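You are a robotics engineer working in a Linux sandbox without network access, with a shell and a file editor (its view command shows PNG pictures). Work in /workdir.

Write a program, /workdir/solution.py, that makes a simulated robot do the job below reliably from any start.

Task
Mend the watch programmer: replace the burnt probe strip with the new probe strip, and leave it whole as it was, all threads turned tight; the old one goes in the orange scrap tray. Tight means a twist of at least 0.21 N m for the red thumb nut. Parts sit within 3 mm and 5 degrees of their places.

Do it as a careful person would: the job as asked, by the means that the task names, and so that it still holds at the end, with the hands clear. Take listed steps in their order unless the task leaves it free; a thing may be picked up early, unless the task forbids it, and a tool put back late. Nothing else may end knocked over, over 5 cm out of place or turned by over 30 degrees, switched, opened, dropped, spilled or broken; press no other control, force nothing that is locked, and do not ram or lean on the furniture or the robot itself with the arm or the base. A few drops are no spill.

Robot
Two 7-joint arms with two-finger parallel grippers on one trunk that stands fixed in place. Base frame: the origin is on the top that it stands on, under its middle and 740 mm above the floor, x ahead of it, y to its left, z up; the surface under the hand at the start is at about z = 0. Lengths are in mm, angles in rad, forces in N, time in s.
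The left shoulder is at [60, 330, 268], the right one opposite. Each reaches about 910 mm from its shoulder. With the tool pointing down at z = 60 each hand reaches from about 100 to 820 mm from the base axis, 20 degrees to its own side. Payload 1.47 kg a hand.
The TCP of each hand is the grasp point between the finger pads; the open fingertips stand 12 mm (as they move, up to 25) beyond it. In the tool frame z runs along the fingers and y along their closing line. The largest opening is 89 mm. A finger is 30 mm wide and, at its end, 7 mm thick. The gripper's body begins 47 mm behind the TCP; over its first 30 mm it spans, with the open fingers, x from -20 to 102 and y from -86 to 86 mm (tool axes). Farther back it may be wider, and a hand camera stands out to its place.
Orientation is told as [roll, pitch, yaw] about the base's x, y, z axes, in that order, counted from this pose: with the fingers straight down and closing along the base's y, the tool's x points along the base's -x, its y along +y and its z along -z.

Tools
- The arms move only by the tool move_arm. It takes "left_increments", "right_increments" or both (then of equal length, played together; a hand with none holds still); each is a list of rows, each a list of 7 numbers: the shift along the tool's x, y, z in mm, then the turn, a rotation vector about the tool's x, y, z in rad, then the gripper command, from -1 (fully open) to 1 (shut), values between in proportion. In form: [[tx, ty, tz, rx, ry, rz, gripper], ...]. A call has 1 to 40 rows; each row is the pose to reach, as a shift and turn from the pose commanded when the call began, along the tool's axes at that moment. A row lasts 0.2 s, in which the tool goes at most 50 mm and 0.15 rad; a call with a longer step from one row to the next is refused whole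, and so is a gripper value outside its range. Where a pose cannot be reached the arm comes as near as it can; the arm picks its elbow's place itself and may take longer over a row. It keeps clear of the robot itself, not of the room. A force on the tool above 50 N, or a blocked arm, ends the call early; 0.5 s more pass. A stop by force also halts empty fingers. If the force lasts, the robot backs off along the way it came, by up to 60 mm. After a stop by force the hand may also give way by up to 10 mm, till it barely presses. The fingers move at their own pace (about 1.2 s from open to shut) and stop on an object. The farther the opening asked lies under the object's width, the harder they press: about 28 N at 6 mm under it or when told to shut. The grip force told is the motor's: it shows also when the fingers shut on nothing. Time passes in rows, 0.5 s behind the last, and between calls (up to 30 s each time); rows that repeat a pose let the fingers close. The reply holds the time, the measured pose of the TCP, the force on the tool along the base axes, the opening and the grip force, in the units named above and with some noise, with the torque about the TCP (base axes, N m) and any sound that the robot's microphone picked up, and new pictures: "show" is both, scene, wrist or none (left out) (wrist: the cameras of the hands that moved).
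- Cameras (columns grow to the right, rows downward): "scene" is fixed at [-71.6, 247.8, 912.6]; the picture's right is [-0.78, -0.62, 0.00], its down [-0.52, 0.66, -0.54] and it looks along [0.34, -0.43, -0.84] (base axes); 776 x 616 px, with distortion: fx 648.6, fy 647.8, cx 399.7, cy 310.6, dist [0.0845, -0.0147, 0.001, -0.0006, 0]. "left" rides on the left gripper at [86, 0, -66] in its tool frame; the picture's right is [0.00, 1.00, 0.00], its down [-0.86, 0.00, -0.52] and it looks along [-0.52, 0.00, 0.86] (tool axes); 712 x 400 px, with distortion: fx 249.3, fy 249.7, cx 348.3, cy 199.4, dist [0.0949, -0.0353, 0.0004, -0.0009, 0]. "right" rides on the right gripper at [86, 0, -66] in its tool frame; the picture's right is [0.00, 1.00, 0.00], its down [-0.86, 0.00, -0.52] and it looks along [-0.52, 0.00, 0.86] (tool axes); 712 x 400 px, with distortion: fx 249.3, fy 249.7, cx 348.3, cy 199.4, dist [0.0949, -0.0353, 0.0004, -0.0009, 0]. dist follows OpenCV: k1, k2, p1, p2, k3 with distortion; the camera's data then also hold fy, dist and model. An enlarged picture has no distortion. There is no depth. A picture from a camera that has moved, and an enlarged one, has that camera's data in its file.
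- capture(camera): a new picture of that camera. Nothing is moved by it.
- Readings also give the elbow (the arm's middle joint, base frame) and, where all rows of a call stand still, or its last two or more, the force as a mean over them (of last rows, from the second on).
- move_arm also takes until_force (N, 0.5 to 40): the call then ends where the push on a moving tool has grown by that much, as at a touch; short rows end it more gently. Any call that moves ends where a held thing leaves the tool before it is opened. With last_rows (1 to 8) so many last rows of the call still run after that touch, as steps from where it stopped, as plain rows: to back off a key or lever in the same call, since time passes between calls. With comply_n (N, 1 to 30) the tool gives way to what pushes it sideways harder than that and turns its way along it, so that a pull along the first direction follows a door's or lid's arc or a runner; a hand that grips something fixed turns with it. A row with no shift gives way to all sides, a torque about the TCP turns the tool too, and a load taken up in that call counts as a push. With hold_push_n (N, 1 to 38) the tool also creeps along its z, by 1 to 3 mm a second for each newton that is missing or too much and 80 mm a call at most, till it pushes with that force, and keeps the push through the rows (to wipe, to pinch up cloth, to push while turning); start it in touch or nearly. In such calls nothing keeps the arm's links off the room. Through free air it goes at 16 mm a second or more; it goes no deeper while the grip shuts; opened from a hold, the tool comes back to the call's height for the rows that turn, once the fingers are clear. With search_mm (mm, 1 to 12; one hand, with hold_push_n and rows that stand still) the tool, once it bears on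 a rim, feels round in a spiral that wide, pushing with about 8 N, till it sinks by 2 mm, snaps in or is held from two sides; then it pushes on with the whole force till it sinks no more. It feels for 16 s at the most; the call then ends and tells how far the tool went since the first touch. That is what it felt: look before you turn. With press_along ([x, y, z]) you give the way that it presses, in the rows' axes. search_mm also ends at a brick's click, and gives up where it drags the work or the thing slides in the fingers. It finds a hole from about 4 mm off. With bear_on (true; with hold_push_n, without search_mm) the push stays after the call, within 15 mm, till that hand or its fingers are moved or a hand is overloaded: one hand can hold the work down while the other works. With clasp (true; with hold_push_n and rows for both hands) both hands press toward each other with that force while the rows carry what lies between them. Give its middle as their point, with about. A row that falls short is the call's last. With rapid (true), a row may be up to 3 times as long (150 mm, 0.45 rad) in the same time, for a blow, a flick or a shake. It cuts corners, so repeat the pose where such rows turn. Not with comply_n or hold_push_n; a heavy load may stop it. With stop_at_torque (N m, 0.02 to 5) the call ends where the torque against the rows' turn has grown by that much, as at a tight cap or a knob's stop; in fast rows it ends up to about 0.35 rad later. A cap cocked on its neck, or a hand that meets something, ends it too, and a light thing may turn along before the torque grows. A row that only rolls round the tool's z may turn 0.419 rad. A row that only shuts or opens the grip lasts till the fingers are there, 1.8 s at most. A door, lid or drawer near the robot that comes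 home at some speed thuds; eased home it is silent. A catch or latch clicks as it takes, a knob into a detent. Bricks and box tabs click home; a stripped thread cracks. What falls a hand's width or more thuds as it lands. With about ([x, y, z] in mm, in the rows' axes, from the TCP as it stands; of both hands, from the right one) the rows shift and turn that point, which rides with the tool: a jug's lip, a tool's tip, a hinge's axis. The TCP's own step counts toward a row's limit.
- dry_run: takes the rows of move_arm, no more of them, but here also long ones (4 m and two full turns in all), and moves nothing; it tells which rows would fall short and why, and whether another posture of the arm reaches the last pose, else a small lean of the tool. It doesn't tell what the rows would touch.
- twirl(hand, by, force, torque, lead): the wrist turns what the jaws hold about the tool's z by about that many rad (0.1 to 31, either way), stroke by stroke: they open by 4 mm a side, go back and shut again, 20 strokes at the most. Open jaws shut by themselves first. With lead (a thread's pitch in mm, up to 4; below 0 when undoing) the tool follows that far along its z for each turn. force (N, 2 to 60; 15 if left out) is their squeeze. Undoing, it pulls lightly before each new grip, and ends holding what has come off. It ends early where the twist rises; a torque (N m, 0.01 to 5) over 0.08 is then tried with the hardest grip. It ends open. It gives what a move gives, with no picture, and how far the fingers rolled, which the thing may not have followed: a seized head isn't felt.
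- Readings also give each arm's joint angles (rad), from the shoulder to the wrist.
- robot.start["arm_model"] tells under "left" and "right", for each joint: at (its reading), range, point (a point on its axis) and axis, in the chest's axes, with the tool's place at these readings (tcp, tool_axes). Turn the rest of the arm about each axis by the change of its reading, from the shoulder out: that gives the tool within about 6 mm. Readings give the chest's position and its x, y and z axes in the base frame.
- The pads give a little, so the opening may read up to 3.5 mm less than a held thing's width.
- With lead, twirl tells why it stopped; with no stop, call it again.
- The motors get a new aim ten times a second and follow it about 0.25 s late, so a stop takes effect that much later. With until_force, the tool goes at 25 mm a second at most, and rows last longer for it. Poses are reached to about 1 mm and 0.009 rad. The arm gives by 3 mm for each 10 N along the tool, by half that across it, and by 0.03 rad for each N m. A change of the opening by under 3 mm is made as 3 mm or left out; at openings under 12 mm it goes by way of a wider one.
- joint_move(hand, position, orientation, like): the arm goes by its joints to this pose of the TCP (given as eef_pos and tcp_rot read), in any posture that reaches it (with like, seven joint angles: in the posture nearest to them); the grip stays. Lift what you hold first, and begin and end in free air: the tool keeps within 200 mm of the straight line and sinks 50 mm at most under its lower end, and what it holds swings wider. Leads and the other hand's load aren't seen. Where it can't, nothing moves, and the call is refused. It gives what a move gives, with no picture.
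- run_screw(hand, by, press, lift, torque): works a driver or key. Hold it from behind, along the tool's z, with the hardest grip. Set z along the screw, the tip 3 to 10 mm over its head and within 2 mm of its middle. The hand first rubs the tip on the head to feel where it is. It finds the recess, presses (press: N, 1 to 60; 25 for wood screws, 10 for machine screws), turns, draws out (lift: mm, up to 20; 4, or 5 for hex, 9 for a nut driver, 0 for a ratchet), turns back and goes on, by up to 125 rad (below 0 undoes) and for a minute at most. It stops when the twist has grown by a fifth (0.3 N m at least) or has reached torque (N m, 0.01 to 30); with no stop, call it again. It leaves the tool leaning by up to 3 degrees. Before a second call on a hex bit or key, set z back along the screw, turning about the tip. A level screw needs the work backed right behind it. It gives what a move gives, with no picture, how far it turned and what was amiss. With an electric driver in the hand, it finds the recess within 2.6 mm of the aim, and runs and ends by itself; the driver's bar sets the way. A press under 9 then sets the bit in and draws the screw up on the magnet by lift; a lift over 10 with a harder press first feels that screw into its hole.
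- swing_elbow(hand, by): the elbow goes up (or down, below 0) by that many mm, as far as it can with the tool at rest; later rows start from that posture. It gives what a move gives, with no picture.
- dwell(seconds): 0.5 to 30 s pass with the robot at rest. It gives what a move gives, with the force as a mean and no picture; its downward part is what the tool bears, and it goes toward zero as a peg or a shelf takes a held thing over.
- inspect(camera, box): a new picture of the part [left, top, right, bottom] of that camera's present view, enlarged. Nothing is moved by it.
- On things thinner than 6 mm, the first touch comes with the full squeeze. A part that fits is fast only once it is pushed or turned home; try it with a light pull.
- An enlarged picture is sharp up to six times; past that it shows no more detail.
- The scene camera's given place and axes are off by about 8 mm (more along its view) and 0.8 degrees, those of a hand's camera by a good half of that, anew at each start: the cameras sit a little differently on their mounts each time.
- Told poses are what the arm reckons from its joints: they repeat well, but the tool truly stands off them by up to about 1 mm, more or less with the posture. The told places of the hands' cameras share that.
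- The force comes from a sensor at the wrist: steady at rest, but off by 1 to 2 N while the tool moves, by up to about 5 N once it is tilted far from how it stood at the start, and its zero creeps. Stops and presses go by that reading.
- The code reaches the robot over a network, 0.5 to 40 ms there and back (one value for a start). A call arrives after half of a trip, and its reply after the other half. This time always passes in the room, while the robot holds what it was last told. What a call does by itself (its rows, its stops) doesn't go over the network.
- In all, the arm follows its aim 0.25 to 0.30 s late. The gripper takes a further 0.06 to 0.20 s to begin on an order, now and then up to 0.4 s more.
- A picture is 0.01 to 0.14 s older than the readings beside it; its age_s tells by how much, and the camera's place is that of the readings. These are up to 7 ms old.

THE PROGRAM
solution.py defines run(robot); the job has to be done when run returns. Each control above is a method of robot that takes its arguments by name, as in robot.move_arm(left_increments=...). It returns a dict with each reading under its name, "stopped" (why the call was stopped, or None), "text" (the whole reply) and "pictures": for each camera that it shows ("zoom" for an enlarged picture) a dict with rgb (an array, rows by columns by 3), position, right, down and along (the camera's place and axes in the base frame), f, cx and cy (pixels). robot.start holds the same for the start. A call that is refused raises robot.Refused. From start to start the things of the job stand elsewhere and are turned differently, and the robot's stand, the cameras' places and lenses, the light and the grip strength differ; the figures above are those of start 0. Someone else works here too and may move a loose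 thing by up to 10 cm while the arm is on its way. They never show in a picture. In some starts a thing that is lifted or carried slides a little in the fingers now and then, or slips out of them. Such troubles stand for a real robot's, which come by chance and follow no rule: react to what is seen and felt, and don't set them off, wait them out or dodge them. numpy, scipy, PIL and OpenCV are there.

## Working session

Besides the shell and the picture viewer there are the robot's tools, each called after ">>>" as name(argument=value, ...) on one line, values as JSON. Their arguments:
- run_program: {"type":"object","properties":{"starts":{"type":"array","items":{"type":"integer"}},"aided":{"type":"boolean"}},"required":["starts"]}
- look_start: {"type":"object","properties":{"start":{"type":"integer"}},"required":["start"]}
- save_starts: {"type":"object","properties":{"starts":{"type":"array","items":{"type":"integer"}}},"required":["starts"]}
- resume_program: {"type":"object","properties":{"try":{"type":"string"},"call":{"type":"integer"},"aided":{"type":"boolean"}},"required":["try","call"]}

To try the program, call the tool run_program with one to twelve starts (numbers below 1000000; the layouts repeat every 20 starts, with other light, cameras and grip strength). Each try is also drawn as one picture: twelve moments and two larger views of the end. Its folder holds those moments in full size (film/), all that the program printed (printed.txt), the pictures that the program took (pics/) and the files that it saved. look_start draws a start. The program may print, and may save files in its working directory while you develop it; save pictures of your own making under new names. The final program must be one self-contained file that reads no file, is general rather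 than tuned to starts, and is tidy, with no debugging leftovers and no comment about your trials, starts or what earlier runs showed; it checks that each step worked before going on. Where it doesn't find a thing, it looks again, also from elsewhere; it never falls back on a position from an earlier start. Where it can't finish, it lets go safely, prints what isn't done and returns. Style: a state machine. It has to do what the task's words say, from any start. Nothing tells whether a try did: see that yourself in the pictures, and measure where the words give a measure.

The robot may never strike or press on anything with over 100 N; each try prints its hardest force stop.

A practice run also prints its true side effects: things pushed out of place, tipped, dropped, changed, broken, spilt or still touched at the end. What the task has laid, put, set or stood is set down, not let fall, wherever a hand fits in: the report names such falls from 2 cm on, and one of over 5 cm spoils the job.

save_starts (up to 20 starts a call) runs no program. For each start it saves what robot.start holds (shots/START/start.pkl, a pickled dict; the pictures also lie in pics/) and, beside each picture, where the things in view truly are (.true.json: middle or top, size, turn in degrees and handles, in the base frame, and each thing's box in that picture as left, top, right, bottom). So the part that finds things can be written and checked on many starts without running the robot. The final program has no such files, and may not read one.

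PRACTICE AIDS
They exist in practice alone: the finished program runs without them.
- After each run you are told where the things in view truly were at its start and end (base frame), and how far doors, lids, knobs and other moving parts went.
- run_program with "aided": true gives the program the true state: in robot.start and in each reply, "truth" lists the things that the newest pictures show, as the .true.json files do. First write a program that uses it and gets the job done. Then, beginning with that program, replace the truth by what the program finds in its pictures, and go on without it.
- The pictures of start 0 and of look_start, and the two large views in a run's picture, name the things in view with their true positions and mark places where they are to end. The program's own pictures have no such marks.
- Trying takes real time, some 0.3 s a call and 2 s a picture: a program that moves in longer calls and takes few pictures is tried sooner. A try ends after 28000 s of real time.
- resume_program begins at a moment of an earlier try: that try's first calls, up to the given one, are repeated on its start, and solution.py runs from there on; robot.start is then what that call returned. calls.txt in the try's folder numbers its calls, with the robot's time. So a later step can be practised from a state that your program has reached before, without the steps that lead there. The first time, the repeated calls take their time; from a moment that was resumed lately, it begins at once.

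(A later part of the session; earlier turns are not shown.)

```bash
cd /workdir && sed -n 460,845p src/70_job.py
```

```text
    def approach(self):
        """Bring the open fingers to just above the part. Gives the tool's pose for the grip."""
        arm, tool = self.arm, self.part.pose @ inverse(self.held)
        arm.try_out([raised(tool, 30), tool])
        arm.opening = self.part.opening
        arm.glide(tool @ shift(z=-45))
        arm.settle(tool @ shift(z=-22))
        return tool

    def pick_up(self):
        """Take a part that lies askew. A small one that has tipped over is turned toward upright on its way."""
        arm, part, tool = self.arm, self.part, self.approach()
        arm.glide(tool, step=3.5, until_force=6)
        if arm.pose[2, 3] > tool[2, 3] + 7:
            raise Setback(f"the fingers meet something beside the {part.name}")
        arm.grip(NEARLY_SHUT)
        if not NEARLY_SHUT + 3 < arm.width < part.kind.size[1] + 10:
            raise Setback(f"the fingers don't have the {part.name}")
        self.held, self.clarity, self.holding = inverse(arm.pose) @ part.pose, 0.0, True
        if part.kind.is_small and part.lean and tool[2, 0] < -0.1:
            self.held = inverse(pitched(min(part.lean + PITCH_RANGE[0], PITCH_RANGE[1])))
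            if not self.choose_anew(Place.TABLE):
                raise Setback(f"there is no room to right the {part.name}")
        return State.LIFT

    def drag(self):
        """Draw a part that the fingers don't get round into the open."""
        ways = [(*self.room.drags(arm, self.part), arm) for arm in self.arms]
        cost, start, end, self.arm = min(ways, key=lambda way: way[0])
        if np.isinf(cost):
            raise Setback(f"no hand gets at the {self.part.name}")
        arm = self.arm
        self.travel(raised(start, 50))
        arm.grip(0)
        arm.sink(start[2, 3] - 12, step=2, force=3)
        arm.aim = arm.pose
        arm.follow(line(arm.aim, at_height(end, arm.aim[2, 3]), step=3), hold_push_n=6, until_force=20)
        arm.aim = arm.pose
        arm.glide(raised(arm.aim, 60))
        arm.grip(self.part.opening)
        return State.FIND

    def turn_over(self):
        """Hand a long part that has tipped over to the other arm, which takes it a quarter turn farther round."""
        giver, taker, part = self.arm, self.room.other(self.arm), self.part
        body = self.held @ part.kind.lie(part.lean)
        along, _, depth = apply(body, part.kind.size[2] / 2 * UP)
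        grip = shift(HANDS_APART * np.sign(along), 0, depth) @ spin(x=-giver.mirror * np.pi / 2) @ shift(z=-OVERHAND)
        stances = {lean: inverse(grip) @ body @ inverse(part.kind.lie(lean)) for lean in np.arange(-1, 3) * np.pi / 2}
        lean = max(stances, key=lambda each: tilt(stances[each]))
        offer = self.room.meeting(giver, grip, load_balls(part.kind, body), part)
        self.travel(offer)
        taker.opening = part.kind.breadth(lean) + 22
        try:
            self.steer(taker, offer @ grip @ shift(z=-STAND_OFF))
            taker.settle(giver.pose @ grip @ shift(z=-50))
            if taker.glide(giver.pose @ grip, step=4, until_force=7):
                raise Setback(f"the {taker.side} fingers meet the {part.name}")
            taker.grip(NEARLY_SHUT)
            if not NEARLY_SHUT + 3 < taker.width < part.kind.breadth(lean) + 3:
                raise Setback(f"the {taker.side} fingers don't get the {part.name}")
            self.arm, self.held, part.lean = taker, stances[lean], lean
        finally:
            free = self.room.other(self.arm)
            free.grip(free.width + 22)
            free.glide(free.aim @ shift(z=-STAND_OFF), step=25)
        if not self.choose_anew(Place.TABLE):
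            raise Setback(f"there is no room to lay the {part.name} down")
        return State.CARRY

    def grasp(self):
        arm, part, kind, tool = self.arm, self.part, self.part.kind, self.approach()
        pose = self.locate([arm.look()], part.pose)
        if pose is None or apart(pose, part.pose) > 4:
            raise Setback(f"the {part.name} is no longer under the hand")
        if arm.glide(tool, step=3.5, until_force=7) and arm.pose[2, 3] > tool[2, 3] + 2:
            raise Setback(f"the fingers meet something beside the {part.name}")
        arm.grip(kind.squeeze)
        if not kind.is_between(arm.width):
            raise Setback(f"the fingers don't have the {part.name}")
        if self.on_stud(part.pose) and self.sense() == DO_UP:
            return State.TIGHTEN
        self.learn_hold()
        if self.on_stud(part.pose):
            return State.UNSCREW
        self.holding, part.place = True, None
        return State.LIFT

    def learn_hold(self):
        """See how the part sits in the fingers while it still rests, as its height and pitch are known then."""
        arm, kind = self.arm, self.part.kind
        views, guess = [arm.look()], self.held.copy()
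        guess[[0, 2], 3] = (inverse(arm.pose) @ self.part.pose)[[0, 2], 3]
        pose, _ = fit(kind, arm.pose @ guess, views, (0, 0, 0, 0, 0, 0) if kind is not NUT else (3, 3, 0, 0, 0, 0),
                      (0.05, 1, 0, 0, 0, 0.01) if kind is not NUT else (1.5, 1.5, 0, 0, 0, 0.1))
        seen, self.clarity = refine(kind.shape, pose, views, IN_HAND if kind is not NUT else NUT_IN_HAND)
        print("   seen %.2f" % self.clarity, (inverse(pose) @ seen)[:3, 3])
        if kind is NUT:
            pose[:3, :3] = seen[:3, :3] = (arm.pose @ guess)[:3, :3]
        self.held, self.seen = inverse(arm.pose) @ pose, inverse(arm.pose) @ seen

    def wrench(self, nut):
        return Wrench(self.arm, nut, self.part.seat[2, 3], self.stroke_window(self.arm)[0])

    def unscrew(self):
        self.part.place, self.part.twist = None, 0.0
        self.wrench(self.part.pose).run_off()
        self.holding = True
        return State.LIFT

    def lift(self):
        """Draw the part straight up, clear of what it stands in."""
        arm, part = self.arm, self.part
        foot = arm.pose @ self.held
        clear = {Place.SEAT: part.seat[2, 3] + part.kind.entry + 6, Place.TRAY: 40, Place.TABLE: 12}
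        rise = max(clear[self.room.place_under(foot)] - apply(foot, part.kind.ends)[:, 2].min(), 3)
        if arm.glide(raised(arm.aim, rise), step=5, until_force=15):
            part.pose, self.holding = arm.pose @ self.held, False
            raise Setback(f"the {part.name} sticks")
        self.check_hold()
        return State.TURN_OVER if part.needs_turning_over and not self.setbacks > SETBACKS_A_STEP else State.CARRY

    def check_hold(self):
        """See whether the part has slid in the fingers."""
        arm, kind = self.arm, self.part.kind
        if arm.width < arm.opening + 3:
            raise Slipped(f"the {self.part.name} has left the fingers")
        if not self.clarity:
            return
        views, guess = [arm.look()], arm.pose @ self.seen
        if kind is NUT:
            pose, share = fit(kind, guess, views, (4.5, 4.5, 0, 0, 0, 0), NUT_IN_HAND)
            pose[:3, :3] = guess[:3, :3]
        else:
            pose, share = refine(kind.shape, guess, views, IN_HAND)
            pads = arm.pose @ shift(z=finger_length(arm.width) - 10)
            for sideways, swing in itertools.product((0, 12), (0, 0.16, -0.16, 0.32, -0.32, 0.48, -0.48)):
                if share < (0.7 if sideways else 0.9) * self.clarity:
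                    sunk = pads @ shift(z=4.5) @ spin(y=swing) @ inverse(pads) @ guess
                    slid, more = fit(kind, sunk, views, (sideways, 0, 4.5, 0, 0.08, 0), IN_HAND)
                    pose, share = (slid, more) if more > share + 0.05 else (pose, share)
        print("   share %.2f of %.2f" % (share, self.clarity))
        if share < 0.7 * self.clarity:
            self.clarity = 0
            raise Setback(f"the {self.part.name} isn't seen in the fingers as it was")
        seen = inverse(arm.pose) @ pose
        self.seen, self.held = seen, seen @ inverse(self.seen) @ self.held
        if self.target is Place.SEAT and tilt(spin(x=np.pi) @ self.held) > 0.12:
            raise Setback(f"the {self.part.name} has swung in the fingers")

    # ------------------------------------------------------------ bringing it and setting it down

    def carry(self):
        """Bring the part over its goal."""
        self.bring()
        if self.target is Place.TRAY and not self.is_over_tray():
            self.aim_at_tray()
            self.bring()
        return State.ENTER if self.target is Place.SEAT else State.LOWER

    def bring(self):
        height = self.part.kind.entry + 12 if self.target is Place.SEAT else CARRY_FLOOR
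        height = TRAY_BOX[1][2] + MARGIN if self.target is Place.TRAY else height
        self.travel(raised(self.goal, height) @ inverse(self.held))
        self.check_hold()

    def held_view(self):
        view = self.arm.look()
        view.blinds.append((self.arm.pose @ self.held @ self.part.kind.lie(self.part.lean), *self.part.kind.box))
        return view

    def is_over_tray(self):
        """Whether the tray's rim shows all round the part in the hand."""
        _, share = fit_tray(self.room.tray, [self.held_view()], reach=12)
        print("   over tray %.2f" % share)
        return share > 0.5

    def note_tray(self, views):
        """See where the tray stands now. Tells whether it was seen."""
        room = self.room
        score, pose = find_tray(views, Chart.around(room.tray, 300))
        print("   tray", round(score, 2), pose[:2, 3], heading(pose))
        room.tray = pose if score > 0.45 else room.tray
        return score > 0.45

    def aim_at_tray(self):
        """Look for the tray from beside its place, where the strip in the hand doesn't hide it."""
        tool = raised(self.goal @ inverse(self.held), 130)
        sides = [tool @ shift(45, y) @ spin(z=roll) for roll in (0, 0.6, -0.6) for y in (-120, 120)]
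        while (pose := self.easiest(sides)) is not None:
            sides = [side for side in sides if side is not pose]
            self.travel(pose)
            if self.note_tray([self.held_view()]) or self.note_tray([each.look() for each in self.parked]):
                if self.choose_anew(Place.TRAY) or self.choose_anew(Place.TABLE):
                    return
                break
        raise Setback("the hand doesn't get over the tray")

    def enter(self):
        """Feel the part onto the ends of its studs or between its brackets."""
        arm, kind = self.arm, self.part.kind
        if kind is NUT:
            return self.enter_nut()
        height, inside = kind.entry, max(kind.entry - 9, 2)
        for probe in PROBES[self.setbacks % 2]:
            goal = self.goal @ shift(*probe)
            tool = goal @ inverse(self.held)
            arm.settle(raised(tool, height + 4))
            arm.sink(tool[2, 3] + inside - 3, step=1.0, force=3)
            print("   probe", probe, (arm.pose - tool)[:3, 3].round(1), arm.force, arm.torque)
            height = arm.pose[2, 3] - tool[2, 3]
            if height < inside:
                self.goal = goal
                return State.CENTRE if kind.entry > STUD_NECK else State.LOWER
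            arm.glide(raised(arm.aim, 5), rest=1)
            self.check_hold()
        raise Setback(f"the {self.part.name} doesn't go in")

    def centre(self):
        """The studs are thicker below their ends, so feel out the middle of the play before going down."""
        arm = self.arm
        level, neck = arm.aim[2, 3], (self.goal @ inverse(self.held))[2, 3] + self.part.kind.entry - STUD_NECK
        for _ in range(5):
            middle = arm.feel_play(at_height(arm.aim, level), reach=3.2)
            print("   centre", (inverse(self.goal) @ middle @ self.held)[:2, 3], wrap(heading(middle @ self.held) - heading(self.goal)) * 1000)
            arm.settle(middle)
            self.goal = at_height(middle @ self.held, self.goal[2, 3])
            arm.sink(neck - 7, step=1.0, force=3)
            print("   neck", round(arm.pose[2, 3] - neck, 1))
            if arm.pose[2, 3] < neck - 4.5:
                return State.LOWER
        raise Setback(f"the {self.part.name} doesn't go down its studs")

    def enter_nut(self):
        arm, tool = self.arm, self.goal @ inverse(self.held)
        arm.settle(raised(tool, NUT.entry + 3))
        if not arm.glide(raised(tool, THREAD_LENGTH - 4), step=1.0, until_force=3):
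            raise Setback(f"the {self.part.name} misses its stud")
        touch = arm.pose[2, 3] - tool[2, 3]
        if touch > THREAD_LENGTH + 1.5:
            arm.feel_in(push=5, reach=5)
        height = arm.pose[2, 3] - tool[2, 3]
        print("   nut", round(touch, 1), round(height, 1), (arm.pose - tool)[:2, 3], arm.force)
        if height > max(THREAD_LENGTH + 3, touch - 4.5):
            raise Setback(f"the {self.part.name} doesn't go onto its stud")
        return State.SCREW

    def lower(self):
        """Feel the part down till it rests."""
        arm, tool = self.arm, self.goal @ inverse(self.held)
        if self.target is not Place.SEAT:
            arm.glide(raised(tool, arm.aim[2, 3] - tool[2, 3]))
        arm.sink(tool[2, 3] + 8, step=4, force=5)
        arm.sink(tool[2, 3] - 7, step=1.0, force=3)
        print("   down", (arm.pose - tool)[:3, 3].round(1), arm.force, arm.torque)
        if arm.pose[2, 3] > tool[2, 3] + 10:
            if self.target is Place.TABLE:
                self.room.taken.append((None, (self.goal, *self.part.kind.box, 0)))
            raise Setback(f"the {self.part.name} stops short of its place")
        if self.target is Place.SEAT:
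            self.check_hold()
            print("   ends", apply(inverse(self.goal) @ arm.pose @ self.held, self.part.kind.ends)[:, 2])
        return State.RELEASE

    def screw(self):
        """Start the nut on its thread and run it down."""
        wrench = self.wrench(self.arm.pose @ self.held)
        wrench.catch()
        self.part.pose, self.holding = self.goal, False
        wrench.run_on()
        return State.RELEASE

    def tighten(self):
        step, nut = self.steps[0], self.part
        wrench = self.wrench(nut.pose)
        wrench.seat()
        if step.twist > SEATED:
            twist = wrench.tighten(step.twist)
            print(f"The {nut.name} stands {twist:.2f} N m.")
            if twist < 0.75 * step.twist:
                raise Setback(f"the {nut.name} doesn't get tight")
        if step.slack:
            wrench.regrip(UNDO)
            wrench.turn(UNDO * step.slack, step=0.1)
        nut.twist = step.twist
        return State.RELEASE

    def release(self):
        arm = self.arm
        self.part.pose, self.holding = self.goal, False
        arm.grip(self.part.opening)
        clear, above = raised(arm.aim, 25), self.hover(arm.aim)
        with contextlib.suppress(OutOfReach):
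            arm.follow(line(arm.aim, clear, 12) + line(clear, above) + [above])
        return State.VERIFY if self.clarity else State.FIND

    def verify(self):
        """See that the part lies where it was meant to."""
        part = self.part
        views = self.look_twice() if self.target is Place.SEAT else [self.arm.look()]
        if self.target is Place.TRAY:
            self.note_tray(views)
        pose = self.locate(views, part.pose)
        if pose is not None:
            self.note(pose)
        if pose is None or part.place is not self.target:
            raise Setback(f"the {part.name} isn't seen {self.target.value}")
        return State.NEXT

    # ------------------------------------------------------------ after a setback

    def recover(self):
        """Try again with the part in hand, or set it down; with an empty hand, get clear and look for it."""
        arm, given_up = self.arm, self.setbacks > SETBACKS_A_STEP
        if self.part is None:
            return State.WITHDRAW if self.setbacks > 2 else State.SURVEY
        if self.holding and self.setbacks <= SETBACKS_A_STEP + 2:
            self.choose_anew(Place.TABLE)
            return State.LIFT
        if self.holding:
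            self.holding = False
            arm.sink(self.part.kind.grip_height - 7, step=2, force=4)
        if arm not in self.parked:
            arm.grip(self.part.opening)
            with contextlib.suppress(OutOfReach):
                arm.glide(at_height(arm.aim, max(arm.aim[2, 3], 150)), rest=1)
        return State.WITHDRAW if given_up else State.FIND

    def survey_near(self, centre):
        """Views of a place from all round, by the arm that suits it."""
        last = self.arm
        self.arm = min(self.arms, key=lambda arm: abs(apart(centre, arm.base) - 330) + 60 * (arm is not last))
        return self.views_round(centre, np.array(ALL_ROUND) + 0.15 * (self.setbacks - 1))

    def examine(self, centre, first=True):
        """Look at a place from all round. Tells whether the part is near there, and notes how it lies."""
        part, room, views = self.part, self.room, self.survey_near(centre)
        if len(views) < 2:
            return False
        kind, volume = part.kind, room.volume(centre, views, part)
        ways = list(seek_small(kind, volume) if kind.is_small else seek_long(kind, volume, self.seat_for(self.arm)))
        for each in sorted(ways, key=lambda way: -way[0])[:3]: print("   way", round(each[0]), room.likelihood(part.kind, *each[1:]), each[1][:3, 3], round(np.degrees(heading(each[1]))), round(tilt(each[1]), 2), round(each[2], 1))
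        if not ways:
            return False
        _, stance, part.lean = max(ways, key=lambda way: way[0] * room.likelihood(kind, *way[1:]))
        self.note(stance if part.lean else facing_like(stance, part.pose))
        self.lost = [each for each in self.lost if each is not part]
        return self.examine(stance, first=False) if first and apart(stance, centre) > 80 else True

    def find(self):
        """Look for the part round where it was last. A fallen plate may have strewn its modules over the table."""
        if self.part.kind is BARE_PLATE:
            self.room.map_table(self.overview(LOOKOUTS[0]))
        return State.NEXT if self.examine(self.part.pose) else State.SEARCH

    def search(self):
        """Look for the part all over the table, and then closely at the likeliest places."""
        part, room = self.part, self.room
        spots = [part.kind.blot.find([view], room.chart, blinds=room.blinds(part))
                 for view in self.overview(LOOKOUTS[self.setbacks % len(LOOKOUTS)])]
        places = [pose for score, pose in sorted(spots, key=lambda spot: -spot[0]) if score > 0.25] + [room.device, room.tray]
        for k, place in enumerate(places):
            if all(apart(place, other) > 80 for other in places[:k]) and self.examine(place):
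                return State.NEXT
        raise Setback(f"the {part.name} is nowhere to be seen")

    # ------------------------------------------------------------ the end

    def inspect(self):
        """A last look at the whole programmer."""
        views = self.views_round(self.room.device, (-0.7, 0.7))
        _, share = refine(whole_shape(), self.device_for[self.arm], views, (1, 1, 1, 0, 0, 0.005))
        print("   whole", share)
        print("The programmer is whole again." if share > 0.5 else "The programmer doesn't look as it did.")
        return State.WITHDRAW

    def withdraw(self):
        for step in self.steps:
            print(f"Not done: {step}.")
        for arm in sorted(self.arms, key=lambda each: each is not self.arm):
            self.park(arm)
        return State.END


def run(robot):
    Job(robot).run()
```

```bash
cd /workdir && cat src/50_arm.py src/55_wrench.py
```

```text
# ---------------------------------------------------------------- arms

SHOULDER, UPPER_ARM, FOREARM = 268.0, 297.0, 351.0
WRIST, WRIST_OFFSET = 250.0, 76.0    # behind the TCP, and aside from the tool's axis


def line(start, end, step=45.0, angle=0.14):
    """Poses from start to end, evenly spaced."""
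    way = inverse(start) @ end
    six = np.r_[way[:3, 3], rotvec(way[:3, :3])]
    count = int(np.ceil(max(np.linalg.norm(six[:3]) / step, np.linalg.norm(six[3:]) / angle, 1e-6)))
    return [start @ nudge(six * (k + 1) / count) for k in range(count)]


def finger_length(opening):
    """How far the fingertips stand beyond the TCP."""
    return np.interp(opening, (30, 40, 55, 70, 89), (25, 24.2, 21.7, 18.5, 12))


class Arm:
    """One arm with its gripper and camera. pose is where it is, aim where it was told to be."""

    ROWS = 40
    GIVE = 0.35     # mm for each N along the tool

    def __init__(self, robot, side):
        model = robot.start["arm_model"][side]
        self.robot, self.side = robot, side
        self.base = np.add(model["point"][0], robot.start["chest position"])[:2]
        self.mirror = np.sign(model["axis"][0][2])
        self.camera = Camera()
        self.opening = WIDE_OPEN
        self.beyond = []    # poses that it fell short of
        self.read(robot.start)
        self.aim = self.pose
        first = View(robot.start["pictures"][side], self.camera)
        self.mount = inverse(self.pose) @ first.told

    def read(self, reply):
        def reading(name):
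            return np.array(reply[f"{self.side}_{name}"], float)

        self.pose = frame(reading("eef_pos"), Rotation.from_euler("xyz", reading("tcp_rot")).as_matrix() @ TOOL_AT_ZERO)
        self.force = reading("mean force" if f"{self.side}_mean force" in reply else "wrist_force")
        self.torque = reading("ft_torque")
        self.width = float(reading("grip_width"))
        self.is_wound_up = abs(reading("joint angles")[2]) > 1.5

    def bearing(self, poses):
        """The direction from the arm's base to these poses."""
        return np.arctan2(poses[..., 1, 3] - self.base[1], poses[..., 0, 3] - self.base[0])

    def roll(self, poses):
        """The turn of the last joint at these poses: zero with the camera facing away from the base."""
        return wrap(np.arctan2(poses[..., 1, 0], poses[..., 0, 0]) - self.bearing(poses))

    def elbow(self, poses):
        """These poses of the tool, moved to where the elbow is with them if it stands straight above the arm."""
        wrists = poses @ shift(z=-WRIST)
        out, up = np.linalg.norm(wrists[:, :2, 3] - self.base, axis=1) - WRIST_OFFSET, wrists[:, 2, 3] - SHOULDER
        span, bearing = np.hypot(out, up), self.bearing(wrists)
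        rise = np.arctan2(up, out) + np.arccos(np.clip((span ** 2 + UPPER_ARM ** 2 - FOREARM ** 2) / (2 * span * UPPER_ARM), -1, 1))
        upper_arms = np.column_stack([np.cos(rise) * np.cos(bearing), np.cos(rise) * np.sin(bearing), np.sin(rise)])
        wrists[:, :3, 3] = np.r_[self.base, SHOULDER] + UPPER_ARM * upper_arms
        return wrists

    def rows(self, poses, openings):
        rows, last = [], np.zeros(3)
        for pose, opening in zip(poses, openings):
            way = inverse(self.aim) @ pose
            vector = rotvec(way[:3, :3])
            longer = vector * (1 - 2 * np.pi / max(np.linalg.norm(vector), 1e-9))
            last = min(vector, longer, key=lambda choice: np.linalg.norm(choice - last))
            rows.append(np.round([*way[:3, 3], *last, 1 - 2 * opening / WIDE_OPEN], 5).tolist())
        return {f"{self.side}_increments": rows}

    def follow(self, poses, openings=None, **stops):
        """Go through the poses, one a row. Tells whether one of the stops ended the move."""
        openings = openings or [self.opening] * len(poses)
        for first in range(0, len(poses), self.ROWS):
            batch = slice(first, first + self.ROWS)
            reply = self.robot.move_arm(**self.rows(poses[batch], openings[batch]), **stops)
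            self.read(reply)
            self.aim, self.opening = poses[batch][-1], openings[batch][-1]
            stopped, short = reply["stopped"], "out of reach" in reply["text"]
            if stopped or (short and np.abs(self.aim - self.pose).max() > 3):
                self.aim = self.pose
                if stopped and "left the tool" in stopped:
                    raise Slipped(f"it slipped out of the {self.side} hand")
                if stopped and stops:
                    return True
                self.beyond.append(poses[-1])
                raise OutOfReach(stopped or f"the {self.side} arm falls short")
        return False

    def venture(self, poses):
        """Go through the poses; where the arm falls short, come back the same way."""
        trail = [self.aim] + poses
        try:
            self.follow(poses)
        except OutOfReach:
            last = int(np.argmin([np.linalg.norm((pose - self.pose)[:3] * (150, 150, 150, 1)) for pose in trail]))
            self.follow(line(self.aim, trail[last]) + trail[last::-1])
            raise

    def glide(self, goal, step=45.0, rest=0, **stops):
        return self.follow(line(self.aim, goal, step) + [goal] * rest, **stops)

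    def settle(self, goal):
        """Go to a pose in free air, and take out what the arm falls short of it."""
        self.glide(goal, step=20, rest=1)
        for _ in range(2):
            miss = inverse(goal) @ self.pose
            if np.abs(miss[:2, 3]).max() < 0.35 and np.abs(rotvec(miss[:3, :3])).max() < 0.003:
                break
            self.aim = self.pose
            self.glide(goal, rest=1)

    def sink(self, level, step, force):
        """Go straight down to a level, past what only rubs, till something bears the tool up."""
        before = self.pose[2, 3]
        while before > level + 1 and self.glide(at_height(self.aim, level), step, until_force=force):
            if self.pose[2, 3] > before - 1:
                return
            before = self.pose[2, 3]

    def feel_in(self, push, reach):
        """Bear down and feel round in a spiral till the held thing sinks in."""
        if not self.follow([self.aim] * 3, hold_push_n=push, search_mm=reach):
            self.aim = raised(self.pose, -self.GIVE * push)

    def feel_play(self, start, reach):
        """Lean the held thing to four sides against what it sits in. Gives the pose in the middle of its play."""
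        middle = start
        for way in (shift(x=reach), shift(y=reach)):
            ends = []
            for side in (way, inverse(way)):
                self.glide(middle @ side, step=reach, rest=1)
                ends.append(inverse(middle) @ self.pose)
            middle = middle @ flat(*np.mean(ends, 0)[:2, 3], 0, np.mean([heading(end) for end in ends]))
        return middle

    def grip(self, opening):
        self.follow([self.aim], [opening])

    def jump(self, goal):
        """Go by the joints, into the posture with the elbow straight above the arm."""
        like = [self.mirror * self.bearing(goal), 0, 0, 2.0, 0, 1.2, -self.mirror * self.roll(goal)]
        orientation = Rotation.from_matrix(goal[:3, :3] @ TOOL_AT_ZERO).as_euler("xyz")
        reply = self.robot.joint_move(hand=self.side, position=goal[:3, 3].tolist(),
                                      orientation=orientation.tolist(), like=[float(angle) for angle in like])
        self.read(reply)
        self.aim = self.pose if reply["stopped"] else goal
        if reply["stopped"]:
            raise Setback(reply["stopped"])

    def try_out(self, poses):
        """Make sure, without moving, that the arm can go through these poses."""
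        if "fall short" in self.robot.dry_run(**self.rows(poses, [self.opening] * len(poses)))["text"]:
            self.beyond.append(poses[-1])
            raise OutOfReach(f"the {self.side} arm would fall short")

    def fingers(self):
        """The fingers as blinds for the hand's camera."""
        inner, tip = self.width / 2, finger_length(self.width) + 2
        boxes = [((-15, inner - 1, -60), (15, inner + 16, tip)), ((-13, inner + 10, -70), (13, inner + 32, tip - 42))]
        return [(pose, *box) for pose in (self.pose, self.pose @ spin(z=np.pi)) for box in boxes]

    def look(self):
        """A view from the hand's camera, with its place reckoned from the TCP's."""
        view = View(self.robot.capture(camera=self.side)["pictures"][self.side], self.camera, self.fingers())
        self.pose = frame(self.pose[:3, 3], view.told[:3, :3] @ self.mount[:3, :3].T)
        view.told = self.pose @ self.mount
        return view


# ---------------------------------------------------------------- threads

LEAD = 1.25 / (2 * np.pi)    # mm for each rad
THREAD_LENGTH = 7.4          # from where a nut catches down to its seat
STROKE = 2 * np.pi * 4 / 7   # a whole number of the nut's lobes
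UNDO, DO_UP = 1, -1
SEATED = 0.12                # N m


class Wrench:
    """A hand that has a thumb nut on its stud. Turns count anticlockwise from above."""

    def __init__(self, arm, nut, seat_height, middle):
        self.arm = arm
        self.axis = nut[:2, 3].copy()
        self.seat_height = seat_height
        self.rise = nut[2, 3] - seat_height
        self.middle = middle     # of the rolls that the strokes use

    def turn(self, angle, step=0.4, **stops):
        """Turn the nut along its thread. Tells whether one of the stops ended that."""
        arm, start = self.arm, self.arm.aim
        count = int(np.ceil(abs(angle) / step))
        spoke = start[:3, 3] - np.r_[self.axis, 0]
        stopped = arm.follow([frame(apply(flat(*self.axis, LEAD * part, part), spoke), start[:3, :3]) @ spin(z=-part)
                              for part in angle * np.arange(1, count + 1) / count], **stops)
        self.rise += LEAD * (arm.roll(arm.aim) - arm.roll(start))
        self.axis += 0.05 * np.clip(arm.force[:2], -15, 15)
        return stopped

    def regrip(self, sense):
        """Let go, roll back to where a stroke in this sense begins, and take hold again."""
        arm = self.arm
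        centred = downward(*self.axis, self.seat_height + self.rise + NUT.grip_height, heading(arm.aim))
        angle = self.middle - sense * STROKE / 2 - arm.roll(centred)
        rolls = [centred @ spin(z=-part) for part in np.linspace(0, angle, int(abs(angle) / 0.4) + 2)]
        poses = [arm.aim, *rolls, rolls[-1]]
        arm.follow(poses, [NUT.size[1] + 12] * (len(poses) - 1) + [NUT.squeeze])
        if not NUT.is_between(arm.width):
            raise Slipped("the nut is no longer between the fingers")

    def is_fast(self):
        """Pull lightly at the nut, to feel whether its thread holds it."""
        arm, rest, level = self.arm, self.arm.aim, self.arm.pose[2, 3]
        arm.follow([at_height(rest, level + 1.5)] + [at_height(rest, level + 3)] * 3)
        fast = arm.pose[2, 3] < level + 1.0
        arm.follow([rest])
        return fast

    def run_off(self):
        """Undo the nut till its thread no longer holds it."""
        self.turn(UNDO * 0.4, step=0.1)
        self.turn(UNDO * (STROKE - 0.4))
        while self.rise < THREAD_LENGTH or self.is_fast():
            if self.rise > 2 * THREAD_LENGTH:
                raise Setback("the nut doesn't come off its thread")
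            self.regrip(UNDO)
            self.turn(UNDO * STROKE)

    def catch(self):
        """With the nut resting on the start of the thread, press lightly and turn till it holds."""
        arm = self.arm
        for push in (4, 7, 10):
            self.rise = THREAD_LENGTH
            arm.follow([at_height(arm.aim, arm.pose[2, 3] - arm.GIVE * push)] * 2)
            if self.turn(DO_UP * STROKE, step=0.3, stop_at_torque=0.3):
                raise Setback("the nut binds on the start of its thread")
            if self.is_fast():
                return
            self.turn(UNDO * STROKE)
        raise Setback("the nut doesn't catch its thread")

    def run_on(self):
        """Run the nut down to just above its seat; any farther, a nut on its own would tip the bar up."""
        while self.rise > LEAD * STROKE + 0.2:
            self.regrip(DO_UP)
            self.turn(DO_UP * STROKE)

    def seat(self):
        """Run the nut down till it bears."""
        for _ in range(5):
            if self.turn(DO_UP * STROKE, step=0.1, stop_at_torque=SEATED):
                return
            self.regrip(DO_UP)
        raise Setback("the nut doesn't come to bear")

    def tighten(self, twist):
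        """Turn on in small steps till the wrist steadily reads this twist. Gives what it reads."""
        readings = [0.0, 0.0]
        self.regrip(DO_UP)
        for _ in range(int(STROKE / 0.05)):
            self.turn(DO_UP * 0.05)
            readings.append(self.arm.torque[2])
            if np.median(readings[-3:]) >= twist:
                break
        return float(np.median(readings[-3:]))
```

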